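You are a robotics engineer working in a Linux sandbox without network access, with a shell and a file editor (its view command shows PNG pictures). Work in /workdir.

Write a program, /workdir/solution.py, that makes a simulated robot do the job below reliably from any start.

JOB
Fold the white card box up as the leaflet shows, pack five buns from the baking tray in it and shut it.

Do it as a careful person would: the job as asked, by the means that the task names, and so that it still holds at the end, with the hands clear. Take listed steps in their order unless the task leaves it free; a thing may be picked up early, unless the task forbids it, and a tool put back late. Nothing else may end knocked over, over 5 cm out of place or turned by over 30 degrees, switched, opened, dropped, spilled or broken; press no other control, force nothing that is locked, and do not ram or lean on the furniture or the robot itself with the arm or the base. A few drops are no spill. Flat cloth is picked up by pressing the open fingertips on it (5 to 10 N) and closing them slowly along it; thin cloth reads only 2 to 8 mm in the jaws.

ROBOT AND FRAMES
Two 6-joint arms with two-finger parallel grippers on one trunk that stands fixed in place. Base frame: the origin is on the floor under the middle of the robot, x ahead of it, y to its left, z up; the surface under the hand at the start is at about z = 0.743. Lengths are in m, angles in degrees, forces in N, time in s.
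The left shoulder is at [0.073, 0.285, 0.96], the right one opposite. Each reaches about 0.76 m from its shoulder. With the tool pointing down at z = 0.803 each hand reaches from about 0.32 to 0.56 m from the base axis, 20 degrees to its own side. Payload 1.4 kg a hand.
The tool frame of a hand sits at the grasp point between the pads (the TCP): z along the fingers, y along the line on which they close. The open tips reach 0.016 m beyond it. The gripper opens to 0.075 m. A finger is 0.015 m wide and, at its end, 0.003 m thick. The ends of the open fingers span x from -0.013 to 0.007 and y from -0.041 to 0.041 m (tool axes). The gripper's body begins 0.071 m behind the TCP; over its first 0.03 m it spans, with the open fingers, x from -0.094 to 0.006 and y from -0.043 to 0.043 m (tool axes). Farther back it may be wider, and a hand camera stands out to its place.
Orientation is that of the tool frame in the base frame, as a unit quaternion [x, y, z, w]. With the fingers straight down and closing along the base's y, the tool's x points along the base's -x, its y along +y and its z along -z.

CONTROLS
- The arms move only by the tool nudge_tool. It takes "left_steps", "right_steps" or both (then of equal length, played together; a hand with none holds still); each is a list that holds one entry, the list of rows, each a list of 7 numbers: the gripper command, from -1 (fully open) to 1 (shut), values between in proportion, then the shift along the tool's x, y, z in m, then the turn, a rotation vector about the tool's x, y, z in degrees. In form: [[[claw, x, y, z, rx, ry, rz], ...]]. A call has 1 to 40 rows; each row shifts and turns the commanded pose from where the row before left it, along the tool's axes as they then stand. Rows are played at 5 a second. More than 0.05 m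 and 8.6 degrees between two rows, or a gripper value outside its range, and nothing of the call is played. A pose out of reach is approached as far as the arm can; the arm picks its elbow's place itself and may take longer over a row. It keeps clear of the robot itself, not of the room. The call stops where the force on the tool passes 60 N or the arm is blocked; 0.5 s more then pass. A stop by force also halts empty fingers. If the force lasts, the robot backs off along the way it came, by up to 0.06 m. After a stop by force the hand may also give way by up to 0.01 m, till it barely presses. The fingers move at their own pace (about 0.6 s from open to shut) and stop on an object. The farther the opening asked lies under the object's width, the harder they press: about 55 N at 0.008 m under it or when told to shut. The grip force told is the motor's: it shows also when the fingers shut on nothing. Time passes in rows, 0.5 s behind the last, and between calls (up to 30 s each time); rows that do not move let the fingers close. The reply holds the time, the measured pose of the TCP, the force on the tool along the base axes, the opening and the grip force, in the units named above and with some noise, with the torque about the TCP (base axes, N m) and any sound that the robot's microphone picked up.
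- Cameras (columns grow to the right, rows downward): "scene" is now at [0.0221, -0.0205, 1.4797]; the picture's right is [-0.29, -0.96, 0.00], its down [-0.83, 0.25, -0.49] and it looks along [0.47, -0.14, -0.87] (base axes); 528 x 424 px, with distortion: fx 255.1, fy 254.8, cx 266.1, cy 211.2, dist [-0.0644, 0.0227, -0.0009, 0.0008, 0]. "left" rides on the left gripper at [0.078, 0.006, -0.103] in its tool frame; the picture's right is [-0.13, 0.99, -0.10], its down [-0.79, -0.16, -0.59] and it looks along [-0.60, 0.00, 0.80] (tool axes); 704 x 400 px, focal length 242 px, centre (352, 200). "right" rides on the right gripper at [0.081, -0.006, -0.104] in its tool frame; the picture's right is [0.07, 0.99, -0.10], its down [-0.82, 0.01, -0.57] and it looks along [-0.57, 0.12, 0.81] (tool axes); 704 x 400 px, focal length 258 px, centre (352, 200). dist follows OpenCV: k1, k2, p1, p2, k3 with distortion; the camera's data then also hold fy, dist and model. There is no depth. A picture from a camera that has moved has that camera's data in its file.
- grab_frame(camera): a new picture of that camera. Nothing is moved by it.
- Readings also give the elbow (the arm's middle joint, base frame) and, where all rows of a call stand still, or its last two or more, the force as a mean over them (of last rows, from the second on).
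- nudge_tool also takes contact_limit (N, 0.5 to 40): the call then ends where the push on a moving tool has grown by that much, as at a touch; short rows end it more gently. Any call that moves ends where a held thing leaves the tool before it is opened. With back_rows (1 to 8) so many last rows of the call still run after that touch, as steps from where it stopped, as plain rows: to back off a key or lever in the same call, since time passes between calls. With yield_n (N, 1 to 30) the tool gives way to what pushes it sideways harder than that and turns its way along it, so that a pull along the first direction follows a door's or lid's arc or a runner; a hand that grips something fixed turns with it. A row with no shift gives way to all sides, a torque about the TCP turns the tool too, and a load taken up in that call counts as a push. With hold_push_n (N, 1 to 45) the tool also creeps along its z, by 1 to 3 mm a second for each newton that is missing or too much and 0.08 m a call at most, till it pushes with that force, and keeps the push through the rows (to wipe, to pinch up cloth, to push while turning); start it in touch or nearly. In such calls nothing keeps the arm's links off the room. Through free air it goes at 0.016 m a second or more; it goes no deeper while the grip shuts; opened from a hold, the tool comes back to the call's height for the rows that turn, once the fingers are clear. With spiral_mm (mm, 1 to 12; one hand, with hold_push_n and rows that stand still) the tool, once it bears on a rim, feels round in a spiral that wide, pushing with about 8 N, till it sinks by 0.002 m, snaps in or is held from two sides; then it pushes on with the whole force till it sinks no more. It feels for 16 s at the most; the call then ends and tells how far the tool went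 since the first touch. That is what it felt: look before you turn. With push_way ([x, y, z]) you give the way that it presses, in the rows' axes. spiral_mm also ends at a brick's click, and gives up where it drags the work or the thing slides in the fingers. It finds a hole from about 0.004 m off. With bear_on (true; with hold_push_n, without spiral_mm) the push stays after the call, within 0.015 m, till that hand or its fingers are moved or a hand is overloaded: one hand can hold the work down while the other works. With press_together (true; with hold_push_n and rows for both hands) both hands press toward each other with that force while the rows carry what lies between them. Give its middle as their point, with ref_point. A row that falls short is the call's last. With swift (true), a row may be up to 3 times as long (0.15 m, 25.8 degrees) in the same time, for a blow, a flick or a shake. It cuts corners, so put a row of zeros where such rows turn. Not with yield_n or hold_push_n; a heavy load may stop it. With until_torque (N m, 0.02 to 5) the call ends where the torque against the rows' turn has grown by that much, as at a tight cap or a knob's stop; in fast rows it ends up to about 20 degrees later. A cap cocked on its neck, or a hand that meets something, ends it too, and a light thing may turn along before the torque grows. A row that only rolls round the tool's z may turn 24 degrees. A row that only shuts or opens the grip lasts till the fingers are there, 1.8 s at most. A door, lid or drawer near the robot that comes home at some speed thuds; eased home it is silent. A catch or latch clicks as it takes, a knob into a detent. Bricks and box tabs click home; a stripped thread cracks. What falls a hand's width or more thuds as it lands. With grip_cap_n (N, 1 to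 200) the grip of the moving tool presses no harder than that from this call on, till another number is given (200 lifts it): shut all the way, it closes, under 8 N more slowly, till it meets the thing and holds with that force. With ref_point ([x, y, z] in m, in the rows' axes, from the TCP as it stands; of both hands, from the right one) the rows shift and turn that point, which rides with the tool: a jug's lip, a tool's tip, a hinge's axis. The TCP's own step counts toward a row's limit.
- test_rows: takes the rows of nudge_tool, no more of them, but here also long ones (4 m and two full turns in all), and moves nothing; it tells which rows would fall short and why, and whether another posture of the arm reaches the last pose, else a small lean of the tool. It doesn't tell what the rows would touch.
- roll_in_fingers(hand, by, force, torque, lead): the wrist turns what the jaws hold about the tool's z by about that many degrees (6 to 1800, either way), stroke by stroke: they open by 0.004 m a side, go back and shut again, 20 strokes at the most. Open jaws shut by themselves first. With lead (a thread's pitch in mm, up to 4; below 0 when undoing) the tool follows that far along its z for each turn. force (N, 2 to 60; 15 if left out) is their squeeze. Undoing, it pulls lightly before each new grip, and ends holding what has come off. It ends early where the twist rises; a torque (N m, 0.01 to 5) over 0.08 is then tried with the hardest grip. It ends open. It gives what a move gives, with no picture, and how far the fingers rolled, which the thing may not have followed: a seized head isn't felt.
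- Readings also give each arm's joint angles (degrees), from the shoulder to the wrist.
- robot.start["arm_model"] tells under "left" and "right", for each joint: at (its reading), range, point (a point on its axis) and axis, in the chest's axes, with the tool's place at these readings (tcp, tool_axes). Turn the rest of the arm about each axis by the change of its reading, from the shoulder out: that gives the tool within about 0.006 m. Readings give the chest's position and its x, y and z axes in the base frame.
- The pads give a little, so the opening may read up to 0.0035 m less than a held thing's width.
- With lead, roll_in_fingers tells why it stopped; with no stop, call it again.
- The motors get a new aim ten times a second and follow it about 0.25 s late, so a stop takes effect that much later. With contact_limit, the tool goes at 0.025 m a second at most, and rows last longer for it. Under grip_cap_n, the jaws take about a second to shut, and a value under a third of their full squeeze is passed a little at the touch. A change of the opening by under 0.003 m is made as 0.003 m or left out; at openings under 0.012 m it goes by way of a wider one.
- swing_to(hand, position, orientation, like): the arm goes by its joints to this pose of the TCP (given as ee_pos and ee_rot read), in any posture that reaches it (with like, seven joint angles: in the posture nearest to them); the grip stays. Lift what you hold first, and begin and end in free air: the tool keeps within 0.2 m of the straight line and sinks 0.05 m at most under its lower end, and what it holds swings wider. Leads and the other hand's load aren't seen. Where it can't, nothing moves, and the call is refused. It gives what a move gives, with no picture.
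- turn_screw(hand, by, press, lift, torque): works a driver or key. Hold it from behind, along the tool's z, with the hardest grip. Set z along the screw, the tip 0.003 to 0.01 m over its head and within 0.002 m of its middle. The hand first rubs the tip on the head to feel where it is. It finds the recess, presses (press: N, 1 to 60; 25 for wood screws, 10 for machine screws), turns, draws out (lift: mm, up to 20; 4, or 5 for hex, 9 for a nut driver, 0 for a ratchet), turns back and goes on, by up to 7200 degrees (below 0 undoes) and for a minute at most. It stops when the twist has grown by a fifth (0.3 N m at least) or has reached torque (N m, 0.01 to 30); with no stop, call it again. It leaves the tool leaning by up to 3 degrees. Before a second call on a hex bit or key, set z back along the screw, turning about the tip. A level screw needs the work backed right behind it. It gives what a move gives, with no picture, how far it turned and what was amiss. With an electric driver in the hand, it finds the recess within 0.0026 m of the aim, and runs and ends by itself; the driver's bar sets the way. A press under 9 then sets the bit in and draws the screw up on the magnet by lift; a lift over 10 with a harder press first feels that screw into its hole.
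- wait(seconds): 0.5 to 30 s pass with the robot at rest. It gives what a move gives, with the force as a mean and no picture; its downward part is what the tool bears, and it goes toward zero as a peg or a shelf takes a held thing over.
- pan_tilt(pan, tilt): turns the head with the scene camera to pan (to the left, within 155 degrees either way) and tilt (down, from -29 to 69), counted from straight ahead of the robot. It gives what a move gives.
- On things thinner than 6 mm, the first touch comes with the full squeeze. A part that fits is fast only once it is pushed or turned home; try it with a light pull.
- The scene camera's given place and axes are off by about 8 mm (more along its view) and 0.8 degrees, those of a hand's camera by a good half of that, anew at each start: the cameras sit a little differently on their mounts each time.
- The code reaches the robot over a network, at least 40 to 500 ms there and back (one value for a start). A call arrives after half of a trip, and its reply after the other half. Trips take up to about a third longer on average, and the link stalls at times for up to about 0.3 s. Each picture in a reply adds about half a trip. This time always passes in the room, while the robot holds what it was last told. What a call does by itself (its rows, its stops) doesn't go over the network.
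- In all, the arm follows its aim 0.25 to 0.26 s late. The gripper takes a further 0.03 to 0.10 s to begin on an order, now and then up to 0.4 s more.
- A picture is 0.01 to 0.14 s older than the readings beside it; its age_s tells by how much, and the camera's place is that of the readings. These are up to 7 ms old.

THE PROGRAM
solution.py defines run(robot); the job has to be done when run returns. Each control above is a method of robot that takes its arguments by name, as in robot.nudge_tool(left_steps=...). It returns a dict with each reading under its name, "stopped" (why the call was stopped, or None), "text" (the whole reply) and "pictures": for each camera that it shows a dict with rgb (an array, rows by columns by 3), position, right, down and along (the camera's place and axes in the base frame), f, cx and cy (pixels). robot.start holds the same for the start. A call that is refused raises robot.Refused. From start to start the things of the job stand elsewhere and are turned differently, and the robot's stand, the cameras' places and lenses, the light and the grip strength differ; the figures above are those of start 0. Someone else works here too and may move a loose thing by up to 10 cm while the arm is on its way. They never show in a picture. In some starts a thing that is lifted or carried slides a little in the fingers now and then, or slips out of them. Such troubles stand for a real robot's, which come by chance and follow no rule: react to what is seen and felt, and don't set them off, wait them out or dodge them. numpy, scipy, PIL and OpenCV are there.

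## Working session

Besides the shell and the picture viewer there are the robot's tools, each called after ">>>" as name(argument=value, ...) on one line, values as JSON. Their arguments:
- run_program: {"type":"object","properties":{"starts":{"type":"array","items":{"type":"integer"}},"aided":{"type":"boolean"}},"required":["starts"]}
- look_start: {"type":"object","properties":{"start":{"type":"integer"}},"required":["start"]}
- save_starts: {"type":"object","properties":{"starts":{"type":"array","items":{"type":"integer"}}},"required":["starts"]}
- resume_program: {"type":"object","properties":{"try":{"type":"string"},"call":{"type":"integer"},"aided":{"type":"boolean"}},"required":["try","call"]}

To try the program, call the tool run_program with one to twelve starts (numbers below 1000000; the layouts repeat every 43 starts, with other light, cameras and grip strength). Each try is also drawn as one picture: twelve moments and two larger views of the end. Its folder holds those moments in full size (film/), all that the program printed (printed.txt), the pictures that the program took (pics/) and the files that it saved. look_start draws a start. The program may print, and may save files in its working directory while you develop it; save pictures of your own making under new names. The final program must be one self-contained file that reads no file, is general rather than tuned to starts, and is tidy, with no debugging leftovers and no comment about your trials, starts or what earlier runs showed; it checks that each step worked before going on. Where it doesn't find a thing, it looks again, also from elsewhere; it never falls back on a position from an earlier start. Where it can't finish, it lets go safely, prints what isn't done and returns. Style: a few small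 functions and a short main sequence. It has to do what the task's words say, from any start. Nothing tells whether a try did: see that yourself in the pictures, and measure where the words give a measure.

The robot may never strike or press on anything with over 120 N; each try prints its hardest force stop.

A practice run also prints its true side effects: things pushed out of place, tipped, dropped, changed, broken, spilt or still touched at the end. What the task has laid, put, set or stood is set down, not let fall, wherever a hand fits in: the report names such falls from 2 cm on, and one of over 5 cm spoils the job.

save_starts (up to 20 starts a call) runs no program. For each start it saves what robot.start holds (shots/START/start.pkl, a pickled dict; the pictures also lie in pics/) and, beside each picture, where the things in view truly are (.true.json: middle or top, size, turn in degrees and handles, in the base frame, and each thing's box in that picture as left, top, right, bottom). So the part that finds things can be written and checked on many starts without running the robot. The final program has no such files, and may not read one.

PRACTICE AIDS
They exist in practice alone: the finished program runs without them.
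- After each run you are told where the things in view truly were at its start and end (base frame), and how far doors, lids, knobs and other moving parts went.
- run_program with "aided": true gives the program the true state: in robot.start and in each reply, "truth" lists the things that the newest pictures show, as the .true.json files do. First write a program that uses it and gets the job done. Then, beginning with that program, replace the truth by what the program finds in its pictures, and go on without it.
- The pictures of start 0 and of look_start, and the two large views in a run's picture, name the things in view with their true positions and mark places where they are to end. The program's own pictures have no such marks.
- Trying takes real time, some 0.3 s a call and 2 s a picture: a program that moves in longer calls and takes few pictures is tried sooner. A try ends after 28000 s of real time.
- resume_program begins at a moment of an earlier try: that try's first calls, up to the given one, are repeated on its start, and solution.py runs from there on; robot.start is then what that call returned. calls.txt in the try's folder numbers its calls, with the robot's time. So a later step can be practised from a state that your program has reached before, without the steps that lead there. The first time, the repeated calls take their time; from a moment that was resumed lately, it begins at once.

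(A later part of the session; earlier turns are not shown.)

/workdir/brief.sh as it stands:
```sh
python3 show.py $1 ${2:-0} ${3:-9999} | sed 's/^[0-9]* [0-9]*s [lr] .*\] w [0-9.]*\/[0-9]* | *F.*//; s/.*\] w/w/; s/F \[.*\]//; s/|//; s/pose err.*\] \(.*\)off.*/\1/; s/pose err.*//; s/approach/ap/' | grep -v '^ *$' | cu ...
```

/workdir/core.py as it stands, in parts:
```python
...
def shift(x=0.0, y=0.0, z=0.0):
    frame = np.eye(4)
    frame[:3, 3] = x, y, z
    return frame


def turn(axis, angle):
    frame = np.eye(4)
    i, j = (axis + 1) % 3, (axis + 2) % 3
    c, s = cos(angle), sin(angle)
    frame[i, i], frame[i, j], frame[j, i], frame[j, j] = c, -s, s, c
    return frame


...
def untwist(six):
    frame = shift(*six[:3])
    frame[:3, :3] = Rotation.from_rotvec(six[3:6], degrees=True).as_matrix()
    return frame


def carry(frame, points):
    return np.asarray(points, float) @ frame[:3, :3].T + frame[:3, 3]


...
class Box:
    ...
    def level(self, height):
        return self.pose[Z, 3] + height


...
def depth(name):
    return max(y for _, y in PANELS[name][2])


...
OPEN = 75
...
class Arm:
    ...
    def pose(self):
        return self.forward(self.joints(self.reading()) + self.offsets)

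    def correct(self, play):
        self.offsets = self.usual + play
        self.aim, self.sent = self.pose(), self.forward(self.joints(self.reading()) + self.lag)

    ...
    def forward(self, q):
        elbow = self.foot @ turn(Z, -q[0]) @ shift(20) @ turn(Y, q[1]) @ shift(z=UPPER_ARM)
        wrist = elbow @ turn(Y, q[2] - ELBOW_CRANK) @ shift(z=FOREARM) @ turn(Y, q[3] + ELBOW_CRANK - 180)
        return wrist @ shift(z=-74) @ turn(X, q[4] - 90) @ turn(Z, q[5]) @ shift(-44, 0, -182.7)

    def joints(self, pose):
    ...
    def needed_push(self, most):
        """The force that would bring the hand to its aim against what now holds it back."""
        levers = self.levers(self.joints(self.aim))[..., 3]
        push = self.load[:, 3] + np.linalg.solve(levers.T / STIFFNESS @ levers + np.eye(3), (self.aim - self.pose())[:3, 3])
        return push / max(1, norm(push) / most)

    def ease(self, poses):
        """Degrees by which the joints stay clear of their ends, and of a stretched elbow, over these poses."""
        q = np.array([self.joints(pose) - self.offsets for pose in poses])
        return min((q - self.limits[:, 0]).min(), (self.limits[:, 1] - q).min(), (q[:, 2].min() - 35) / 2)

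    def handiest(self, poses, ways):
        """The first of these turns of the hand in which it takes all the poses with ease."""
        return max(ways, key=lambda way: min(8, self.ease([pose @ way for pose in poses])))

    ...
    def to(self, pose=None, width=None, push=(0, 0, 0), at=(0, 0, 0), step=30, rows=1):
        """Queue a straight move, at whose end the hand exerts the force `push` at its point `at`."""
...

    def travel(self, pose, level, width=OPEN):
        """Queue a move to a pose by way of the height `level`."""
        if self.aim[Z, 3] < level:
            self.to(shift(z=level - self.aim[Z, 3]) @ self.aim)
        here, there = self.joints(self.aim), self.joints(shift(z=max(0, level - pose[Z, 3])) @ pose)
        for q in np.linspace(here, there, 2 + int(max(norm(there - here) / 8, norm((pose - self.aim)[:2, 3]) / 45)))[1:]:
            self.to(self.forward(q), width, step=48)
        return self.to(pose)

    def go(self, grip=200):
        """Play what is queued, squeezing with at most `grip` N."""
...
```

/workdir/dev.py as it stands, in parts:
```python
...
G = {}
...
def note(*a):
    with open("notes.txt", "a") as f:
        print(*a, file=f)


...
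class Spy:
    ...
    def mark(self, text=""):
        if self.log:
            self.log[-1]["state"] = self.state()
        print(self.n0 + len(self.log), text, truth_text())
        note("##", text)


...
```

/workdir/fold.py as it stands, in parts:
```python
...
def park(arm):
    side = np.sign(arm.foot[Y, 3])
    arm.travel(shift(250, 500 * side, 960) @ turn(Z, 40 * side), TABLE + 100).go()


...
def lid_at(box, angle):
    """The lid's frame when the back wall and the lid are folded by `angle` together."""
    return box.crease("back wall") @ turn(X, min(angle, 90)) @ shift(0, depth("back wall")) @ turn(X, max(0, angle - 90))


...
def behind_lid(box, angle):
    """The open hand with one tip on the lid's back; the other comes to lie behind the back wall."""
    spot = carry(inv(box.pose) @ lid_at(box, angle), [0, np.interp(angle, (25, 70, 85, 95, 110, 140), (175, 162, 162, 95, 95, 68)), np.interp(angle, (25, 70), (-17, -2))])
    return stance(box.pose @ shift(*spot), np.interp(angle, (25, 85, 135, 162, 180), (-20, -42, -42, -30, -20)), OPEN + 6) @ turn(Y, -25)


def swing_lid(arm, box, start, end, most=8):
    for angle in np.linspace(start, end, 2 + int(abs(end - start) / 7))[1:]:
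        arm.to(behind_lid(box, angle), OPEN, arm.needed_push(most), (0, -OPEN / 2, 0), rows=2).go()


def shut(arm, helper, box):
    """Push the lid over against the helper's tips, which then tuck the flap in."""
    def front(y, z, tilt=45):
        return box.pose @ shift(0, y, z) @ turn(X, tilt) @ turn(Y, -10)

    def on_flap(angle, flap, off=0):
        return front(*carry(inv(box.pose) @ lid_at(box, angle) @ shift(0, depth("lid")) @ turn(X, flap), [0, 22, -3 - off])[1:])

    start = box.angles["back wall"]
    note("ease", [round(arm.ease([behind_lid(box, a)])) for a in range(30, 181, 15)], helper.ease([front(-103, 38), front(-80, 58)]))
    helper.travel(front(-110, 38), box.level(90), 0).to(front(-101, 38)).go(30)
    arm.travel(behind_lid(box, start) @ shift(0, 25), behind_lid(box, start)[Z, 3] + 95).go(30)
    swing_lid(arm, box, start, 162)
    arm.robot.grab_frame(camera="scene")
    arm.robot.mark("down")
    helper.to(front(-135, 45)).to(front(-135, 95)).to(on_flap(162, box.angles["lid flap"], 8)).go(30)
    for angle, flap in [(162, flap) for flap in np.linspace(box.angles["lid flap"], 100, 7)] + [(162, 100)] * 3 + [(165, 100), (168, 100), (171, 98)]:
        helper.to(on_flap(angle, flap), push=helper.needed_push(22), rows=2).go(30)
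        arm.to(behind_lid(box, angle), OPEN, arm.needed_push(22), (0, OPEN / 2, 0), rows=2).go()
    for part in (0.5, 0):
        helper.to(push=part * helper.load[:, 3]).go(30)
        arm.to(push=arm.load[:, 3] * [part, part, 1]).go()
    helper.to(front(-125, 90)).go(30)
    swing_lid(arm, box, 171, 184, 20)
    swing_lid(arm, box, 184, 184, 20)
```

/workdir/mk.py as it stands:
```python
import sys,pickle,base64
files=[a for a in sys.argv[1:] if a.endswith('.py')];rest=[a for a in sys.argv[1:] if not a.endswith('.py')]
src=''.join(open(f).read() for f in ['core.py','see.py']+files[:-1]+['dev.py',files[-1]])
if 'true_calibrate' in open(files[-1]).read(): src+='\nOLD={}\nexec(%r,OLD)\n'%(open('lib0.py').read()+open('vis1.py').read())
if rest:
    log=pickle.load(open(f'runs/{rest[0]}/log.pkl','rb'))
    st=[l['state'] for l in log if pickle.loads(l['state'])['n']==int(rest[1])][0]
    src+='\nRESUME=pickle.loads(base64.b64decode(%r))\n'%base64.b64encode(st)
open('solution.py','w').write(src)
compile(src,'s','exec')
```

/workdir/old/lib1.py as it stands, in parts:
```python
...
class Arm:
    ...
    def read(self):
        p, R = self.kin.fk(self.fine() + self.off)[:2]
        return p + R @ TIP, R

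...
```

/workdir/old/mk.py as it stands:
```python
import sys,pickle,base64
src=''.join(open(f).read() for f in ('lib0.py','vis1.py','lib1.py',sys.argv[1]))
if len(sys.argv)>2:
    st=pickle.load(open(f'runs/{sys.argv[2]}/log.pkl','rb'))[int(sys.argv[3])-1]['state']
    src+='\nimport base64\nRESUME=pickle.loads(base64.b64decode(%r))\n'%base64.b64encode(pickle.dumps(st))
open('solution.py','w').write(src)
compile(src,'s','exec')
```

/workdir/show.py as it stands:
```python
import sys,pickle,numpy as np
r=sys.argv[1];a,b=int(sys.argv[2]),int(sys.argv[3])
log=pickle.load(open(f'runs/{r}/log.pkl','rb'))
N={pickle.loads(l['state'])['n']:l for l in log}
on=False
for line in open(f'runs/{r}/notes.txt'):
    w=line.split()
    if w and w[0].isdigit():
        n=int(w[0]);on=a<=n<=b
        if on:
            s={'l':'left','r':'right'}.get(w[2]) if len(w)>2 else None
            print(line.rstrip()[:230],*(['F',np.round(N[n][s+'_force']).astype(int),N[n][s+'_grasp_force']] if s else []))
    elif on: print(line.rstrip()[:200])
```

```bash
cd /workdir && python3 - <<'E'
s=open('core.py').read()
old=s[s.index("    def travel("):s.index("    def go(")]
new='''    def over(self, pose, level):
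        """A pose raised to the height `level`, and leaned about the tips as far as the arm needs it."""
        heading, raised = turn(Z, -self.joints(pose)[0]), shift(z=max(0, level - pose[Z, 3])) @ pose
        axis = pose[:3, :3].T @ heading[:3, Y]
        return raised @ self.handiest([raised], [untwist([0, 0, 0, *-lean * axis]) for lean in range(0, 45, 4)], 3)

    def travel(self, pose, level, width=OPEN):
        """Queue a move to a pose by way of the height `level`."""
        if self.aim[Z, 3] < level:
            self.to(self.over(self.aim, level))
        here, there = self.joints(self.aim), self.joints(self.over(pose, level))
        for q in np.linspace(here, there, 2 + int(max(norm(there - here) / 8, norm((pose - self.aim)[:2, 3]) / 45)))[1:]:
            self.to(self.forward(q), width, step=48)
        return self.to(pose)

'''
s=s.replace(old,new)
s=s.replace('''    def handiest(self, poses, ways):''','''    def handiest(self, poses, ways, plenty=8):''').replace("min(8, self.ease([pose @ way for pose in poses]))","min(plenty, self.ease([pose @ way for pose in poses]))")
open('core.py','w').write(s)
s=open('fold.py').read()
s=s.replace("TABLE + 100).go()\n","TABLE + 100).to().go()\n    arm.correct(0)\n")
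s=s.replace('''    start = box.angles["back wall"]
    note("ease", [round(arm.ease([behind_lid''','''    start = 22
    note("ease", [round(arm.ease([behind_lid''')
s=s.replace("behind_lid(box, start) @ shift(0, 25), behind_lid(box, start)[Z, 3] + 95)","behind_lid(box, start) @ shift(0, 25), box.level(200))")
open('fold.py','w').write(s)
E
cat > e25.py <<'E'


def main(robot, L, R):
    box = G["box"]
    R.to()
    park(R), park(L)
    box.angles["lid flap"] = 47
    shut(L, R, box)
    robot.grab_frame(camera="scene")
    robot.mark("shut")
    for _ in range(4):
        L.to(shift(z=15) @ L.aim, step=5).go()
    robot.wait(seconds=20)
    robot.grab_frame(camera="scene")
    robot.mark("off")
E
python3 mk.py fold.py e25.py 069_start7 675
```

```text
(no output)
```

>>> resume_program(try="069_start7", call=675, aided=true)

```text
start 7: the program ran to its end; ended at 1025 s after 134 calls; force stops 0; side effects: bun box lid is still touched; picture: runs/070_start7/film.png
truly, at the start (base frame, m): white card box middle [0.414, 0.245, 0.733], turned -1.0 degrees; bun middle [0.472, -0.262, 0.748], turned 77.0 degrees; white card box inside top [0.414, 0.246, 0.734], turned -1.0 degrees; bun middle [0.467, -0.172, 0.748], turned -101.0 degrees; bun middle [0.406, -0.224, 0.748], turned 42.0 degrees; bun middle [0.528, -0.089, 0.748], turned -33.0 degrees; bun middle [0.431, -0.041, 0.748], turned 81.0 degrees; white card box front wall middle [0.412, 0.123, 0.733], turned to -0.0 degrees (shut 90.0, open 0.0); white card box left front ear middle [0.296, 0.124, 0.733], turned to -0.0 degrees (shut 90.0, open 0.0); white card box wall top middle [0.412, 0.096, 0.733], turned to -0.0 degrees (shut 90.0, open 0.0); baking tray middle [0.461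, -0.153, 0.736], turned -12.0 degrees; white card box inner wall middle [0.412, 0.068, 0.733], turned to 0.0 degrees (shut 90.0, open 0.0); white card box left side middle [0.297, 0.246, 0.733], turned to 0.0 degrees (shut 90.0, open 0.0); white card box right front ear middle [0.528, 0.121, 0.733], turned to -0.0 degrees (shut 90.0, open 0.0); white card box right side middle [0.53, 0.243, 0.733], turned to 0.0 degrees (shut 90.0, open 0.0); white card box back wall middle [0.415, 0.366, 0.733], turned to -0.0 degrees (shut 90.0, open 0.0)
truly, at the end (base frame, m): white card box middle [0.381, 0.146, 0.733], turned -16.0 degrees; white card box inside top [0.381, 0.148, 0.734], turned -16.0 degrees; bun middle [0.467, -0.172, 0.748], turned -101.0 degrees; bun middle [0.406, -0.224, 0.748], turned 42.0 degrees; bun middle [0.528, -0.089, 0.748], turned -33.0 degrees; bun middle [0.431, -0.041, 0.748], turned 81.0 degrees; white card box lid middle [0.389, 0.178, 0.838], turned to 60.2 degrees (shut 90.0, open 0.0); white card box wall top middle [0.355, 0.056, 0.782], turned to 83.2 degrees (shut 90.0, open 0.0); white card box front wall middle [0.355, 0.053, 0.757], turned to 89.5 degrees (shut 90.0, open 0.0); white card box back wall middle [0.408, 0.243, 0.757], turned to 81.1 degrees (shut 90.0, open 0.0); white card box inner wall middle [0.356, 0.06, 0.758], turned to 95.9 degrees (shut 90.0, open 0.0); white card box lid flap middle [0.365, 0.09, 0.894], turned to 42.7 degrees (shut 90.0, open 0.0); white card box left lid wing middle [0.302, 0.187, 0.825], turned to 89.5 degrees (shut 90.0, open 0.0); white card box right back ear middle [0.468, 0.219, 0.758], turned to 88.9 degrees (shut 90.0, open 0.0); white card box right lid wing middle [0.47,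 0.14, 0.825], turned to 88.6 degrees (shut 90.0, open 0.0); white card box left side middle [0.292, 0.171, 0.757], turned to 88.9 degrees (shut 90.0, open 0.0)
truly, parts that move: white card box front wall turns from 90 (shut) to 0 (open) degrees: -0 at the start, -0 to 89.5 on the way, 89.5 at the end; white card box left front ear turns from 90 (shut) to 0 (open) degrees: -0 at the start, -0 to -0 on the way, -0 at the end; white card box wall top turns from 90 (shut) to 0 (open) degrees: -0 at the start, -0 to 88.4 on the way, 83.2 at the end; white card box inner wall turns from 90 (shut) to 0 (open) degrees: 0 at the start, 0 to 95.9 on the way, 95.9 at the end; white card box left side turns from 90 (shut) to 0 (open) degrees: 0 at the start, 0 to 89.5 on the way, 88.9 at the end; white card box right front ear turns from 90 (shut) to 0 (open) degrees: -0 at the start, -0 to -0 on the way, -0 at the end; white card box right side turns from 90 (shut) to 0 (open) degrees: 0 at the start, 0 to 89.2 on the way, 88.9 at the end; white card box back wall turns from 90 (shut) to 0 (open) degrees: -0 at the start, -0 to 90.6 on the way, 81.1 at the end
728 down box 378 147 733 -15 Ls89 Rs?89 LF?90 RF?90 LB90 RB90 fw90 wt83 iw96 bw90 lid72 Lw90 Rw?89 fl46
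799 shut box 383 156 733 -16 Ls89 Rs89 LF?90 RF?90 LB92 RB92 fw90 wt83 iw96 bw91 lid87 Lw90 Rw89 fl32
809 off box 381 146 733 -16 Ls89 Rs89 LF?90 RF?90 LB89 RB89 fw90 wt83 iw96 bw81 lid60 Lw90 Rw89 fl43
```

```bash
cd /workdir && python3 show.py 070_start7 600 900 | cut -c1-150 | sed 's/ w [0-9.]*\/[0-9]* / /; s/  */ /g'
```

```text
679 927s r [ 36 -662 228] err [-1 3 1 -1 0 0] | 378 152 733 -15 Ls89 Rs89 LB82 RB82 fw90 wt83 iw96 bw29 lid9 Lw90 Rw89 fl46 F [1 0 1] 
681 931s l [-208 308 226] err [0 3 0 0 0 0] | F [ 0 0 -1] 0.0
ease [20, 21, 23, 26, 35, 39, 42, 43, 45, 46, 45] 44.867716497700705
683 936s r [ 4 -103 40] err [ 4 -2 2 0 0 0] | F [-1 -1 1] 15.3
685 940s l [ 1 372 46] err [ 1 -1 0 0 0 0] | F [-7 -6 2] 0.0
687 941s l [ 2 339 79] err [2 1 0 0 0 0] | F [-2 -1 -1] 0.1
689 942s l [ -3 323 100] err [-3 0 -1 0 1 0] | F [-4 -3 -1] 0.0
691 943s l [ -1 304 120] err [-1 1 -1 0 0 0] | 378 151 733 -15 LB83 RB83 lid12 F [ 6 6 -1] 0.1
693 944s l [ 2 284 140] err [2 2 2 0 0 0] | 378 148 734 -15 tilt 1 bw33 lid15 F [2 3 1] 0.0
695 945s l [ 0 261 154] err [0 1 1 0 0 0] | 378 148 733 -15 LB85 RB85 bw41 lid16 F [6 5 0] 0.0
697 946s l [ 0 235 164] err [0 0 0 0 0 0] | LB86 RB86 bw48 F [5 3 0] 0.0
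699 948s l [ 1 209 172] err [ 1 0 -1 0 0 0] | bw55 F [3 2 0] 0.0
701 948s l [ 0 184 179] err [0 1 0 0 0 0] | LB87 RB87 bw61 F [ 4 4 -1] 0.1
703 950s l [ 0 159 183] err [0 1 0 0 0 0] | LB88 RB88 bw67 lid18 F [2 2 1] 0.1
705 951s l [ 1 132 163] err [ 1 -1 3 0 0 0] | 379 147 733 -15 bw72 lid21 F [4 4 1] 0.1
707 952s l [ 0 120 119] err [0 0 2 0 0 0] | bw76 lid23 F [0 2 1] 0.1
709 953s l [ -1 110 114] err [-1 1 -2 0 0 0] | LB89 RB89 bw80 F [3 3 0] 0.1
711 954s l [ 0 99 113] err [ 0 1 -1 0 0 0] | bw85 F [3 2 1] 0.0
713 955s l [ -1 89 105] err [-1 -1 0 0 0 0] | 378 147 733 -15 LB90 RB90 bw90 F [-3 -1 2] 0.1
715 956s l [ 1 83 100] err [1 0 5 0 0 0] | lid27 F [0 0 2] 0.5
717 957s l [ 1 78 88] err [ 1 -2 3 0 0 0] | lid35 F [0 0 3] 0.2
719 958s l [ 1 75 78] err [ 1 -1 3 -1 0 0] | lid41 F [-2 -1 4] 0.2
721 959s l [ 0 73 69] err [ 0 -3 1 -1 0 0] | lid50 F [2 1 2] 0.1
723 960s l [ 0 71 65] err [ 0 -1 2 0 0 0] | lid55 F [1 1 2] 0.1
725 961s l [ 0 69 58] err [ 0 -1 0 0 0 0] | lid64 F [3 0 1] 0.6
727 962s l [ 0 68 52] err [ 0 0 -1 0 0 0] | lid72 F [4 0 0] 0.6
## down
730 964s r [ 2 -103 106] err [ 2 -2 1 0 0 0] | lid73 F [-2 -2 0] 15.7
732 965s r [ 0 -98 99] err [0 0 1 0 0 0] | F [-1 -2 0] 16.1
734 966s l [ 0 66 52] err [ 0 -1 -1 0 0 0] | F [1 0 1] 0.4
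736 967s r [ 0 -97 96] err [ 0 -1 1 0 0 0] | F [-1 -1 0] 15.9
738 968s l [ 0 67 51] err [ 0 -1 -1 0 0 0] | F [1 0 2] 0.7
740 969s r [ -1 -96 92] err [-1 -2 0 0 0 0] | 378 148 733 -15 lid74 fl49 F [-1 -2 3] 15.0
742 970s l [-2 67 51] err [-2 0 -1 0 1 0] | F [1 0 0] 0.3
744 971s r [ 0 -94 88] err [ 0 -2 -2 0 0 0] | 379 148 733 -15 LB89 RB89 bw88 lid76 fl53 F [-4 -2 2] 15.5
746 972s l [-3 69 50] err [-3 2 -2 0 1 0] | F [1 1 2] 0.3
748 973s r [ 0 -91 86] err [ 0 -2 -2 -1 0 0] | 379 149 733 -15 bw87 lid78 fl56 F [-3 -2 1] 15.7
750 974s l [-3 69 51] err [-3 2 -2 1 1 0] | F [-1 1 1] 0.1
752 975s r [ 0 -88 84] err [ 0 -2 -2 0 0 0] | 380 151 733 -15 bw86 lid80 fl58 F [-2 -1 1] 16.0
754 976s l [-2 68 51] err [-2 0 -2 0 1 0] | F [-1 0 -1] 0.0
756 977s r [ 1 -86 83] err [ 1 -3 -2 -1 0 0] | 381 153 733 -15 F [-2 -2 0] 15.8
758 978s l [ 1 69 52] err [ 1 1 -1 1 0 0] | 382 153 733 -15 F [0 0 0] 0.4
760 980s r [ 1 -84 84] err [ 1 -1 -1 0 0 0] | fl60 F [-1 -3 2] 15.7
762 980s l [ 1 69 52] err [ 1 2 -1 1 0 0] | 383 154 733 -15 F [0 1 0] 0.5
764 982s r [ 1 -83 84] err [ 1 -1 0 0 0 0] | F [-1 -3 0] 15.9
766 983s l [ 1 69 52] err [ 1 2 -1 1 0 0] | F [1 2 1] 0.0
768 984s r [ 1 -83 85] err [1 0 0 0 0 0] | F [-1 -3 0] 15.3
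770 985s l [ 1 69 52] err [1 2 0 1 0 0] | F [2 2 0] 0.1
772 986s r [ 0 -82 80] err [0 3 5 1 0 0] | 383 156 733 -16 fl63 F [ 0 -2 2] 15.8
774 987s l [ 2 71 52] err [2 4 1 0 0 0] | F [1 2 0] 0.0
776 988s r [ -1 -84 68] err [-1 2 2 1 0 0] | bw87 lid84 fl62 F [-1 -2 1] 16.5
778 989s l [ 2 70 49] err [2 3 1 0 0 1] | F [-2 1 2] 0.4
780 990s r [ -1 -84 61] err [-1 3 5 1 0 0] | 383 157 733 -16 lid86 fl60 F [-2 -3 4] 15.5
782 991s l [ 3 69 47] err [3 3 2 0 0 1] | F [0 3 1] 0.4
784 992s r [ 1 -86 60] err [1 1 4 1 0 0] | 383 156 733 -16 fl58 F [2 0 0] 15.7
786 992s l [ 2 69 46] err [2 3 1 1 0 0] | F [-2 1 1] 0.3
788 993s r [ 1 -88 59] err [ 1 -1 2 0 0 0] | fl56 F [0 0 1] 15.5
790 994s l [ 2 69 46] err [2 3 1 1 0 0] | F [-1 0 1] 0.3
792 995s r [ 0 -127 89] err [ 0 -2 -1 0 0 0] | fl54 F [1 2 0] 15.3
794 996s l [ 2 67 44] err [ 2 1 4 -1 0 0] | LB92 RB92 bw90 fl46 F [1 3 3] 0.0
796 997s l [ 1 67 42] err [ 1 1 8 -1 0 0] | bw91 lid87 fl34 F [ 0 6 10] 0.1
798 998s l [ 1 68 41] err [ 1 1 8 -1 0 0] | fl32 F [-2 6 12] 0.2
## shut
801 1000s l [ 3 66 51] err [3 0 3 0 0 0] | 383 154 733 -16 LB90 RB90 bw90 lid81 fl43 F [-2 0 -2] 0.2
803 1001s l [ 3 67 66] err [3 0 2 0 0 0] | 382 150 733 -16 LB89 RB89 bw85 lid74 F [-1 1 0] 0.0
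805 1003s l [ 3 67 80] err [3 1 2 0 0 0] | 381 147 733 -16 bw84 lid66 F [ 0 0 -1] 0.0
807 1004s l [ 2 67 96] err [2 1 2 0 0 0] | 381 146 733 -16 bw81 lid60 F [-2 1 -2] 0.0
808 wait |
## off
```

```bash
cd /workdir && cat > e25.py <<'E'


def main(robot, L, R):
    box = G["box"]
    arm, helper = L, R
    def front(y, z, tilt=45):
        return box.pose @ shift(0, y, z) @ turn(X, tilt) @ turn(Y, -10)
    helper.to(front(-135, 45)).to(front(-135, 95)).to(front(-112, 96)).go(30)
    for angle, y, z in (162, -104, 92), (162, -97, 87), (162, -90, 84), (162, -83, 82), (162, -76, 80), (162, -70, 79), (162, -68, 79), (165, -70, 70), (168, -72, 61), (171, -74, 56), (173, -76, 56):
        helper.to(front(y, z), push=helper.needed_push(12), rows=2).go(30)
        arm.to(behind_lid(box, angle), OPEN, arm.needed_push(12), (0, OPEN / 2, 0), rows=2).go()
    helper.to(front(-95, 62), step=5).to(front(-125, 90)).go(30)
    swing_lid(arm, box, 173, 184, 20)
    swing_lid(arm, box, 184, 184, 20)
    robot.grab_frame(camera="scene")
    robot.mark("shut")
    for _ in range(4):
        L.to(shift(z=15) @ L.aim, step=5).go()
    robot.wait(seconds=30)
    robot.wait(seconds=30)
    robot.grab_frame(camera="scene")
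    robot.mark("off")
E
python3 mk.py fold.py e25.py 070_start7 728
```

```text
(no output)
```

>>> resume_program(try="070_start7", call=728, aided=true)

```text
start 7: the program ran to its end; ended at 1059 s after 68 calls; force stops 0; side effects: bun box lid is still touched; picture: runs/071_start7/film.png
truly, at the start (base frame, m): white card box middle [0.414, 0.245, 0.733], turned -1.0 degrees; bun middle [0.472, -0.262, 0.748], turned 77.0 degrees; white card box inside top [0.414, 0.246, 0.734], turned -1.0 degrees; bun middle [0.467, -0.172, 0.748], turned -101.0 degrees; bun middle [0.406, -0.224, 0.748], turned 42.0 degrees; bun middle [0.528, -0.089, 0.748], turned -33.0 degrees; bun middle [0.431, -0.041, 0.748], turned 81.0 degrees; white card box front wall middle [0.412, 0.123, 0.733], turned to -0.0 degrees (shut 90.0, open 0.0); white card box left front ear middle [0.296, 0.124, 0.733], turned to -0.0 degrees (shut 90.0, open 0.0); white card box wall top middle [0.412, 0.096, 0.733], turned to -0.0 degrees (shut 90.0, open 0.0); baking tray middle [0.461, -0.153, 0.736], turned -12.0 degrees; white card box inner wall middle [0.412, 0.068, 0.733], turned to 0.0 degrees (shut 90.0, open 0.0); white card box left side middle [0.297, 0.246, 0.733], turned to 0.0 degrees (shut 90.0, open 0.0); white card box right front ear middle [0.528, 0.121, 0.733], turned to -0.0 degrees (shut 90.0, open 0.0); white card box right side middle [0.53, 0.243, 0.733], turned to 0.0 degrees (shut 90.0, open 0.0); white card box back wall middle [0.415, 0.366, 0.733], turned to -0.0 degrees (shut 90.0, open 0.0)
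truly, at the end (base frame, m): white card box middle [0.384, 0.138, 0.733], turned -14.0 degrees; white card box inside top [0.384, 0.14, 0.734], turned -14.0 degrees; bun middle [0.467, -0.172, 0.748], turned -101.0 degrees; bun middle [0.406, -0.224, 0.748], turned 42.0 degrees; bun middle [0.528, -0.089, 0.748], turned -33.0 degrees; bun middle [0.431, -0.041, 0.748], turned 81.0 degrees; white card box lid middle [0.392, 0.172, 0.84], turned to 59.4 degrees (shut 90.0, open 0.0); white card box wall top middle [0.36, 0.047, 0.782], turned to 83.2 degrees (shut 90.0, open 0.0); white card box front wall middle [0.36, 0.044, 0.757], turned to 89.4 degrees (shut 90.0, open 0.0); white card box back wall middle [0.408, 0.236, 0.757], turned to 80.0 degrees (shut 90.0, open 0.0); white card box inner wall middle [0.361, 0.051, 0.758], turned to 95.9 degrees (shut 90.0, open 0.0); white card box lid flap middle [0.37, 0.085, 0.899], turned to 42.7 degrees (shut 90.0, open 0.0); white card box left back ear middle [0.344, 0.245, 0.758], turned to 88.8 degrees (shut 90.0, open 0.0); white card box left lid wing middle [0.304, 0.179, 0.828], turned to 88.9 degrees (shut 90.0, open 0.0); white card box right back ear middle [0.469, 0.213, 0.758], turned to 88.8 degrees (shut 90.0, open 0.0); white card box right lid wing middle [0.473, 0.136, 0.828], turned to 88.6 degrees (shut 90.0, open 0.0)
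truly, parts that move: white card box front wall turns from 90 (shut) to 0 (open) degrees: -0 at the start, -0 to 89.5 on the way, 89.4 at the end; white card box left front ear turns from 90 (shut) to 0 (open) degrees: -0 at the start, -0 to -0 on the way, -0 at the end; white card box wall top turns from 90 (shut) to 0 (open) degrees: -0 at the start, -0 to 83.3 on the way, 83.2 at the end; white card box inner wall turns from 90 (shut) to 0 (open) degrees: 0 at the start, 0 to 95.9 on the way, 95.9 at the end; white card box left side turns from 90 (shut) to 0 (open) degrees: 0 at the start, 0 to 88.9 on the way, 88.9 at the end; white card box right front ear turns from 90 (shut) to 0 (open) degrees: -0 at the start, -0 to -0 on the way, -0 at the end; white card box right side turns from 90 (shut) to 0 (open) degrees: 0 at the start, 0 to 88.9 on the way, 88.9 at the end; white card box back wall turns from 90 (shut) to 0 (open) degrees: -0 at the start, -0 to 90.5 on the way, 80 at the end
785 shut box 379 129 733 -14 Ls89 Rs89 LF?90 RF?90 LB89 RB89 fw90 wt83 iw96 bw87 lid90 Lw89 Rw89 fl34
796 off box 384 138 733 -14 Ls89 Rs89 LF?90 RF?90 LB89 RB89 fw89 wt83 iw96 bw80 lid59 Lw89 Rw89 fl43
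```

```bash
cd /workdir && python3 show.py 071_start7 600 900 | cut -c1-150 | sed 's/ w [0-9.]*\/[0-9]* / /; s/  */ /g'
```

```text
732 964s r [ 1 -113 97] err [ 1 -1 1 0 0 0] | 378 147 733 -15 Ls89 LB90 RB90 fw90 wt83 iw96 bw90 lid73 Lw90 fl46 F [-1 -1 1] 15.8
734 965s r [ 1 -104 94] err [1 0 2 0 0 0] | F [-2 -3 0] 15.7
736 966s l [ 0 66 52] err [ 0 -1 -1 0 0 0] | F [1 0 0] 0.6
738 967s r [ 1 -100 85] err [ 1 -3 -2 -1 0 0] | 378 148 733 -15 bw89 lid75 fl56 F [-4 -3 0] 15.8
740 968s l [-1 68 51] err [-1 0 -1 0 0 0] | F [0 1 0] 0.3
742 969s r [ 0 -96 80] err [ 0 -6 -4 -1 0 0] | LB89 RB89 bw88 lid77 fl64 F [-1 -3 0] 15.6
744 970s l [-1 69 50] err [-1 1 -2 1 0 0] | F [0 1 0] 0.1
746 971s r [ -1 -90 75] err [-1 -7 -7 -1 1 0] | 379 149 733 -15 bw86 lid80 fl76 F [-1 -2 0] 14.8
748 972s l [-1 70 50] err [-1 2 -2 1 1 1] | 379 150 733 -15 fl75 F [1 1 0] 0.0
750 973s r [ -1 -81 75] err [-1 -5 -5 -1 0 0] | 381 155 733 -15 fl79 F [-3 -4 0] 16.0
752 974s l [-1 71 50] err [-1 4 -2 1 0 1] | 381 157 733 -15 fl76 F [1 2 0] 0.0
754 976s r [ 1 -73 80] err [ 1 -3 1 0 0 0] | 383 159 733 -15 lid81 fl80 F [-3 -7 3] 15.1
756 977s l [ 1 75 50] err [ 1 8 -2 2 0 1] | 384 161 733 -15 fl70 F [0 1 2] 0.7
758 978s r [ 1 -71 77] err [ 1 -3 -2 -1 0 0] | 384 163 733 -15 lid83 Lw89 fl71 F [-2 -5 4] 15.7
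760 979s l [ 1 77 50] err [ 1 9 -3 2 0 1] | 385 163 733 -15 lid82 F [1 5 0] 0.5
762 980s r [ 1 -72 72] err [ 1 -2 2 0 0 0] | 385 164 733 -15 lid84 fl67 F [-1 -7 5] 15.7
764 981s l [ 2 76 49] err [ 2 9 -1 2 0 1] | bw87 F [2 6 1] 0.3
766 982s r [ 1 -72 66] err [1 0 5 0 0 0] | lid86 fl60 F [-5 -9 5] 15.8
768 983s l [ 2 76 48] err [2 9 0 2 0 1] | F [2 9 2] 0.5
770 984s r [ 1 -73 63] err [1 1 7 1 0 0] | lid87 fl56 F [ -2 -10 6] 15.7
772 985s l [ 2 75 47] err [2 8 2 1 0 1] | F [ 2 10 4] 0.2
774 986s r [ 1 -73 62] err [1 3 6 1 0 0] | F [-2 -8 5] 14.9
776 987s l [ 2 74 47] err [ 2 8 3 0 -1 1] | F [ 0 12 6] 0.5
778 989s r [ 2 -126 91] err [ 2 -1 1 0 0 0] | 368 120 733 -16 bw86 lid77 fl54 F [ 2 2 -1] 16.3
780 990s l [-6 29 47] err [ -6 -37 8 -8 1 -3] | 368 119 733 -15 LB90 RB90 bw90 lid80 F [1 1 2] 0.2
782 991s l [-6 37 40] err [ -6 -30 6 -6 1 -3] | 369 121 733 -16 LB89 RB89 bw87 lid89 fl42 F [ 0 -2 5] 0.7
784 992s l [ 0 48 39] err [ 0 -19 6 -5 0 -1] | 379 129 733 -14 lid90 fl34 F [-2 -3 9] 0.4
## shut
787 994s l [ 2 62 52] err [ 2 -5 4 -1 -1 0] | 384 141 733 -15 bw86 lid82 fl43 F [-1 -1 0] 0.4
789 995s l [ 2 66 64] err [ 2 -1 1 0 0 0] | 384 140 733 -15 bw85 lid74 F [ 2 -1 -3] 0.0
791 996s l [ 2 65 79] err [ 2 -1 1 0 0 0] | 384 139 733 -14 bw83 lid65 F [ 0 -1 -1] 0.0
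793 998s l [ 2 66 95] err [ 2 -1 1 0 0 0] | 384 138 733 -14 bw80 lid59 F [ 0 -1 0] 0.1
794 wait | fw89
795 wait |
## off
```

```bash
cd /workdir && python3 - <<'E'
s=open('fold.py').read()
s=s[:s.index("def shut(")]
s+='''def shut(arm, helper, box):
    """Push the lid over against the helper's tips, which then tuck the flap in."""
    def front(y, z):
        return box.pose @ shift(0, y, z) @ turn(X, 45) @ turn(Y, -10)

    def on_flap(angle, flap):
        _, y, z = carry(inv(box.pose) @ lid_at(box, angle) @ shift(0, depth("lid")) @ turn(X, flap), [0, 27, -2])
        return front(y + np.interp(flap, (45, 80), (-2, 5)), max(z, 54))

    if not G.get("skip"):
        helper.travel(front(-110, 38), box.level(90), 0).to(front(-100, 38)).go(30)
        arm.travel(behind_lid(box, 22) @ shift(0, 25), box.level(200)).go(30)
    swing_lid(arm, box, 162 if G.pop("skip", 0) else 22, 156)
    helper.to(front(-130, 50)).to(front(-130, 120)).to(on_flap(156, 30)).go(30)
    for angle, flap in [*np.linspace((156, 35), (156, 102), 13), *np.linspace((156, 102), (174, 102), 10), *np.linspace((174, 95), (174, 65), 5)]:
        helper.to(on_flap(angle, flap), push=helper.needed_push(9)).go(30)
        arm.to(behind_lid(box, angle), OPEN, arm.needed_push(9), (0, OPEN / 2, 0)).go()
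    helper.to(front(-125, 90)).go(30)
    swing_lid(arm, box, 174, 184, 20)
    swing_lid(arm, box, 184, 184, 20)
'''
open('fold.py','w').write(s)
E
cat > e25.py <<'E'


def main(robot, L, R):
    box = G["box"]
    G["skip"] = box
    shut(L, R, box)
    robot.grab_frame(camera="scene")
    robot.mark("shut")
    for _ in range(4):
        L.to(shift(z=15) @ L.aim, step=5).go()
    robot.wait(seconds=30)
    robot.wait(seconds=30)
    robot.grab_frame(camera="scene")
    robot.mark("off")
E
python3 mk.py fold.py e25.py 070_start7 728
```

```text
(no output)
```

>>> resume_program(try="070_start7", call=728, aided=true)

```text
start 7: the program ran to its end; ended at 1083 s after 138 calls; force stops 0; side effects: none; picture: runs/072_start7/film.png
truly, at the start (base frame, m): white card box middle [0.414, 0.245, 0.733], turned -1.0 degrees; bun middle [0.472, -0.262, 0.748], turned 77.0 degrees; white card box inside top [0.414, 0.246, 0.734], turned -1.0 degrees; bun middle [0.467, -0.172, 0.748], turned -101.0 degrees; bun middle [0.406, -0.224, 0.748], turned 42.0 degrees; bun middle [0.528, -0.089, 0.748], turned -33.0 degrees; bun middle [0.431, -0.041, 0.748], turned 81.0 degrees; white card box front wall middle [0.412, 0.123, 0.733], turned to -0.0 degrees (shut 90.0, open 0.0); white card box left front ear middle [0.296, 0.124, 0.733], turned to -0.0 degrees (shut 90.0, open 0.0); white card box wall top middle [0.412, 0.096, 0.733], turned to -0.0 degrees (shut 90.0, open 0.0); baking tray middle [0.461, -0.153, 0.736], turned -12.0 degrees; white card box inner wall middle [0.412, 0.068, 0.733], turned to 0.0 degrees (shut 90.0, open 0.0); white card box left side middle [0.297, 0.246, 0.733], turned to 0.0 degrees (shut 90.0, open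 0.0); white card box right front ear middle [0.528, 0.121, 0.733], turned to -0.0 degrees (shut 90.0, open 0.0); white card box right side middle [0.53, 0.243, 0.733], turned to 0.0 degrees (shut 90.0, open 0.0); white card box back wall middle [0.415, 0.366, 0.733], turned to -0.0 degrees (shut 90.0, open 0.0)
truly, at the end (base frame, m): white card box middle [0.376, 0.15, 0.733], turned -15.0 degrees; bun middle [0.467, -0.172, 0.748], turned -101.0 degrees; bun middle [0.406, -0.224, 0.748], turned 42.0 degrees; bun middle [0.528, -0.089, 0.748], turned -33.0 degrees; bun middle [0.431, -0.041, 0.748], turned 81.0 degrees; white card box wall top middle [0.352, 0.06, 0.782], turned to 83.1 degrees (shut 90.0, open 0.0); white card box back wall middle [0.401, 0.244, 0.757], turned to 87.5 degrees (shut 90.0, open 0.0); white card box front wall middle [0.351, 0.056, 0.757], turned to 89.5 degrees (shut 90.0, open 0.0); white card box inner wall middle [0.353, 0.063, 0.758], turned to 97.4 degrees (shut 90.0, open 0.0); white card box lid middle [0.378, 0.157, 0.779], turned to 94.2 degrees (shut 90.0, open 0.0); white card box lid flap middle [0.354, 0.067, 0.756], turned to 84.0 degrees (shut 90.0, open 0.0); white card box left back ear middle [0.338, 0.257, 0.757], turned to 89.6 degrees (shut 90.0, open 0.0); white card box left lid wing middle [0.293, 0.176, 0.76], turned to 89.5 degrees (shut 90.0, open 0.0); white card box left side middle [0.287, 0.173, 0.757], turned to 89.5 degrees (shut 90.0, open 0.0); white card box right side middle [0.465, 0.127, 0.757], turned to 89.5 degrees (shut 90.0, open 0.0); baking tray middle [0.461, -0.153, 0.736], turned -12.0 degrees
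truly, parts that move: white card box front wall turns from 90 (shut) to 0 (open) degrees: -0 at the start, -0 to 89.5 on the way, 89.5 at the end; white card box left front ear turns from 90 (shut) to 0 (open) degrees: -0 at the start, -0 to -0 on the way, -0 at the end; white card box wall top turns from 90 (shut) to 0 (open) degrees: -0 at the start, -0 to 83.3 on the way, 83.1 at the end; white card box inner wall turns from 90 (shut) to 0 (open) degrees: 0 at the start, 0 to 97.4 on the way, 97.4 at the end; white card box left side turns from 90 (shut) to 0 (open) degrees: 0 at the start, 0 to 89.5 on the way, 89.5 at the end; white card box right front ear turns from 90 (shut) to 0 (open) degrees: -0 at the start, -0 to -0 on the way, -0 at the end; white card box right side turns from 90 (shut) to 0 (open) degrees: 0 at the start, 0 to 89.5 on the way, 89.5 at the end; white card box back wall turns from 90 (shut) to 0 (open) degrees: -0 at the start, -0 to 90.5 on the way, 87.5 at the end
855 shut box 376 149 733 -15 Ls90 Rs90 LF?90 RF?90 LB90 RB90 fw90 wt83 iw97 bw88 lid94 Lw90 Rw89 fl84
866 off box 376 150 733 -15 Ls90 Rs90 LF?90 RF?90 LB90 RB90 fw90 wt83 iw97 bw88 lid94 Lw90 Rw89 fl84
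```

```bash
cd /workdir && python3 show.py 072_start7 600 900 | cut -c1-150 | sed 's/ w [0-9.]*\/[0-9]* / /; s/  */ /g; s/^[0-9]* [0-9]*s//; s/\] [0-9.]*$/]/'
```

```text
 l [ 0 72 55] err [ 0 3 -3 1 0 0] | 378 147 733 -15 Ls89 LB89 RB89 fw90 wt83 iw96 bw88 lid71 Lw90 fl46 F [-3 -2 3]
 r [ 2 -101 123] err [ 2 -2 0 0 0 0] | lid70 F [-4 -4 0]
 r [ 0 -100 120] err [ 0 -1 -1 0 0 0] | F [-2 -1 1]
 l [-1 70 56] err [-1 0 -1 0 0 0] | LB90 RB90 bw90 lid67 F [ 0 -2 0]
 r [ 0 -99 119] err [0 0 1 0 0 0] | F [ 0 0 -1]
 l [-1 69 56] err [-1 0 -1 0 0 0] | F [0 0 2]
 r [ -1 -98 117] err [-1 0 1 0 0 0] | F [0 0 1]
 l [-1 70 56] err [-1 1 -1 0 1 0] | lid66 F [-3 -2 1]
 r [ 0 -95 114] err [0 0 1 0 0 0] | fl48 F [-2 -2 2]
 l [ 0 69 56] err [ 0 0 -1 0 0 0] | F [ 0 -1 0]
 r [ 0 -94 111] err [ 0 -1 0 0 0 1] | lid67 fl53 F [-1 -1 1]
 l [-2 69 56] err [-2 0 -1 0 1 0] | F [0 0 0]
 r [ 0 -93 108] err [ 0 -2 -1 0 0 0] | bw89 lid68 fl59 F [-3 -4 1]
 l [-1 70 56] err [-1 0 -1 0 1 0] | F [-3 0 3]
 r [ 1 -90 104] err [ 1 -2 -2 0 0 0] | 379 148 733 -15 LB89 RB89 bw88 lid70 fl65 F [-4 -3 2]
 l [ 0 68 57] err [ 0 -1 -1 0 0 0] | fl64 F [-1 2 0]
 r [ 0 -88 103] err [ 0 -3 -1 -1 0 0] | bw87 lid71 fl67 F [-1 -2 3]
 l [ 0 70 57] err [ 0 1 -1 0 0 0] | 380 149 733 -15 bw86 fl66 F [-1 -1 0]
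 r [ 0 -84 101] err [ 0 -2 -2 0 0 0] | 380 150 733 -15 bw85 lid73 fl70 F [-5 -7 2]
 l [ 0 70 57] err [0 1 0 0 0 0] | F [ 3 2 -2]
 r [ 1 -81 100] err [ 1 -2 -1 0 0 0] | 380 151 733 -15 fl75 F [ 0 -3 2]
 l [ 1 71 57] err [1 1 0 0 0 0] | F [1 1 1]
 r [ 0 -79 98] err [ 0 -2 -2 -1 0 0] | 381 153 733 -15 lid74 fl78 F [-1 -5 1]
 l [ 1 71 57] err [1 2 0 0 0 0] | 381 154 733 -15 fl75 F [-1 1 0]
 r [ 0 -77 98] err [ 0 -2 -1 0 0 0] | fl81 F [-1 -4 0]
 l [ 0 73 57] err [0 3 0 0 0 0] | 382 155 733 -15 fl79 F [-3 0 0]
 r [ 0 -74 97] err [ 0 -1 -1 -1 0 0] | fl86 F [-2 -4 1]
 l [ 1 72 57] err [1 3 0 0 0 0] | 382 156 733 -15 F [0 2 0]
 r [ 0 -73 97] err [ 0 -1 -1 0 0 0] | fl87 F [-1 -5 1]
 l [ 1 72 57] err [1 3 0 0 0 0] | F [-1 1 2]
 r [ -1 -72 95] err [-1 2 4 1 0 0] | fl92 F [ 0 -4 2]
 l [ 1 71 57] err [1 3 1 0 0 0] | F [0 5 1]
 r [ -1 -75 86] err [-1 1 0 0 0 1] | fl93 F [ 0 -2 4]
 l [ 1 71 56] err [1 3 2 0 0 0] | bw86 lid75 F [1 6 2]
 r [ 0 -76 81] err [0 1 1 0 0 1] | bw85 F [ 1 -2 3]
 l [ 1 70 55] err [1 2 2 0 0 0] | bw86 lid77 F [2 5 2]
 r [ 0 -78 72] err [ 0 0 -1 0 0 1] | fl94 F [ 0 -2 2]
 l [ 2 68 53] err [2 1 2 0 0 0] | 382 155 733 -15 bw87 lid78 fl95 F [4 5 1]
 r [ 0 -78 67] err [0 0 0 0 0 1] | lid80 F [ 0 -3 1]
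 l [ 2 68 51] err [2 1 2 0 0 0] | bw88 lid79 F [1 6 3]
 r [ 0 -79 61] err [ 0 -1 0 0 0 1] | bw87 lid81 F [ 0 -1 1]
 l [ 2 66 50] err [ 2 0 2 -1 0 0] | bw88 F [1 7 4]
 r [ 0 -80 54] err [ 0 -1 -1 0 0 1] | lid83 F [-2 -3 1]
 l [ 2 66 48] err [2 0 2 0 0 0] | LB90 RB90 lid82 F [2 6 4]
 r [ -1 -81 52] err [-1 -2 -2 0 0 0] | LB89 RB89 lid83 fl94 F [-3 -4 2]
 l [ 2 65 47] err [ 2 -1 3 -1 -1 0] | LB90 RB90 bw89 F [2 6 5]
 r [ -1 -82 51] err [-1 -3 -3 0 0 0] | F [-1 -3 3]
 l [ 2 65 46] err [ 2 -1 3 -1 -1 0] | F [1 5 6]
 r [ 0 -82 53] err [ 0 0 -1 0 0 0] | F [ 1 0 -1]
 l [ 2 65 46] err [ 2 -2 3 -1 -1 0] | lid84 F [2 5 5]
 r [ 0 -82 57] err [ 0 4 3 1 -1 0] | F [ 2 2 -3]
 l [ 2 64 46] err [ 2 -2 3 -1 0 0] | fw89 bw90 F [1 6 5]
 r [ 1 -83 60] err [ 1 6 6 2 -1 1] | bw89 F [-1 0 0]
 l [ 2 64 45] err [ 2 -2 2 -1 -1 0] | lid85 fl93 F [-2 4 8]
 r [ 1 -88 60] err [ 1 6 6 2 -1 0] | 378 149 733 -15 LB89 RB89 bw87 lid87 fl90 F [-3 -2 0]
 l [-2 60 44] err [-2 -6 1 -2 1 0] | F [1 2 5]
 r [ 1 -95 56] err [1 3 2 1 0 0] | F [0 2 1]
 l [-2 60 42] err [-2 -6 -1 -1 1 0] | 377 149 733 -15 lid89 F [3 1 3]
 r [ 1 -126 90] err [ 1 -1 0 0 0 0] | F [ 4 2 -2]
 l [-3 63 38] err [-3 -4 0 -1 1 0] | 376 149 733 -15 LB90 RB90 fw90 lid92 fl87 F [ 1 -1 5]
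 l [-3 61 36] err [-3 -5 3 -1 1 0] | Ls90 iw97 bw88 lid94 fl84 F [-2 2 10]
 l [-3 63 36] err [-3 -4 2 -1 1 0] | F [-3 1 12]
## shut
 l [ 3 66 51] err [ 3 -1 3 0 0 0] | 376 150 733 -15 Rs90 F [ 0 0 -2]
 l [ 1 66 64] err [ 1 -1 1 0 0 0] | F [ 0 0 -2]
 l [ 1 65 80] err [ 1 -2 2 0 0 0] | F [1 0 0]
 l [ 1 66 94] err [ 1 -1 1 0 0 0] | F [ 0 1 -1]
864 wait |
865 wait |
## off
```

```bash
cd /workdir && ls shots/0 shots/0/pics; python3 - <<'E'
import json,glob,numpy as np
np.set_printoptions(precision=0,suppress=True,linewidth=200)
d=json.load(open(glob.glob('shots/0/pics/*scene.true.json')[0]))
print([t for t in (d if isinstance(d,list) else d.get('things')) if t['name'] in('bun','baking tray')][:2])
for s in range(43):
    T={}
    for f in glob.glob(f'shots/{s}/pics/*.true.json'):
        d=json.load(open(f))
        for t in (d if isinstance(d,list) else d.get('things')):
            T[(t['name'],tuple(t.get('centre',[0])))]=t
    B=np.array([k[1] for k in T if k[0]=='bun'])*1000
    tr=[t for k,t in T.items() if k[0]=='baking tray'];bx=[t for k,t in T.items() if k[0]=='white card box']
    D=np.linalg.norm(B[:,None]-B[None],axis=2)+np.eye(len(B))*999
    r=np.linalg.norm(B[:,:2]-[60,-300],axis=1)
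    print(s,len(B),'box',np.array(bx[0]['centre'][:2])*1000,bx[0]['yaw'],'tray',np.array(tr[0]['centre'][:2])*1000,tr[0]['yaw'],'gap',round(D.min()),'reach',round(r.min()),round(r.max()))
E
```

```text
shots/0:
pics
start.pkl

shots/0/pics:
000_left.json
000_left.png
000_left.true.json
000_right.json
000_right.png
000_right.true.json
000_scene.json
000_scene.png
000_scene.true.json
[{'name': 'bun', 'centre': [0.418, -0.237, 0.759], 'size': [0.048, 0.05, 0.025], 'yaw': -158.0, 'tilt': 0, 'foot_top_z': [0.747, 0.772], 'box': [289, 193, 305, 209]}, {'name': 'bun', 'centre': [0.327, -0.416, 0.759], 'size': [0.048, 0.05, 0.025], 'yaw': 102.0, 'tilt': 0, 'foot_top_z': [0.747, 0.772], 'box': [350, 204, 366, 218]}]
0 5 box [449.  38.] -4.0 tray [ 371. -322.] 125.0 gap 76 reach 204 419
1 5 box [439. 219.] -8.0 tray [ 429. -183.] -9.0 gap 69 reach 315 469
2 5 box [338. 261.] 18.0 tray [378. -99.] 137.0 gap 71 reach 264 458
3 5 box [416. 176.] -8.0 tray [ 468. -168.] 68.0 gap 75 reach 335 513
4 5 box [434. 125.] 23.0 tray [ 446. -297.] -153.0 gap 64 reach 332 462
5 5 box [449. 182.] -11.0 tray [ 482. -221.] 39.0 gap 76 reach 359 497
6 5 box [484.  91.] 15.0 tray [ 413. -283.] -157.0 gap 75 reach 289 420
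7 5 box [414. 245.] -1.0 tray [ 461. -153.] -12.0 gap 76 reach 354 513
8 5 box [441. 195.] 11.0 tray [ 467. -178.] 107.0 gap 71 reach 338 520
9 5 box [345.  60.] 8.0 tray [ 320. -260.] 81.0 gap 83 reach 176 360
10 5 box [420. 288.] -35.0 tray [405. -91.] 0.0 gap 78 reach 321 488Traceback (most recent call last):
  File "<stdin>", line 15, in <module>
IndexError: list index out of range
```

```bash
cd /workdir && cat > lay.py <<'E'
import json,glob,numpy as np,cv2
exec(open('core.py').read())
def layout(s):
    T={}
    for f in glob.glob(f'shots/{s}/pics/*.true.json'):
        for t in json.load(open(f)):
            T[(t['name'],tuple(t.get('centre',[0])))]=t
    return [t for k,t in T.items() if k[0]=='bun'],[t for k,t in T.items() if k[0]=='baking tray'],[t for k,t in T.items() if k[0]=='white card box']
if __name__=='__main__':
  for s in range(43):
    bs,tr,bx=layout(s)
    B=np.array([b['centre'] for b in bs])*1000
    D=np.linalg.norm(B[:,None]-B[None],axis=2)+np.eye(len(B))*999
    r=np.linalg.norm(B[:,:2]-[60,-300],axis=1)
    f=lambda t:f"{t[0]['centre'][0]*1000:.0f},{t[0]['centre'][1]*1000:.0f},{t[0]['yaw']:.0f}" if t else '-'
    print(s,len(B),'b',f(bx),'t',f(tr),'g',round(D.min()),'r',round(r.min()),round(r.max()),*[round(1000*v) for v in bs[0]['size']],end=' | ' if s%2==0 else '\n')
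E
python3 lay.py; cat top.py | head -20
```

```text
exec(open('off.py').read())
import json
ims=[]
for s in range(43):
    S=pickle.load(open(f'shots/{s}/start.pkl','rb'))
    im,pl=from_above(View(S['pictures']['scene']),742)
    im=np.ascontiguousarray(im[25:190,30:340][::-1,::-1,::-1])
    P=lambda x,y:(int(309-((y+640)/4-30)),int(164-(x/4-25)))
    cv2.rectangle(im,P(410-95,230-200),P(410+95,230+370),(0,255,0),1)
    im=cv2.resize(im,None,fx=.85,fy=.85,interpolation=cv2.INTER_AREA)
    cv2.putText(im,str(s),(2,14),0,.5,(0,255,255),2);ims.append(im)
tile(ims,6)Traceback (most recent call last):
  File "/workdir/lay.py", line 11, in <module>
    bs,tr,bx=layout(s)
             ~~~~~~^^^
  File "/workdir/lay.py", line 7, in layout
    T[(t['name'],tuple(t.get('centre',[0])))]=t
       ~^^^^^^^^
TypeError: string indices must be integers, not 'str'
```

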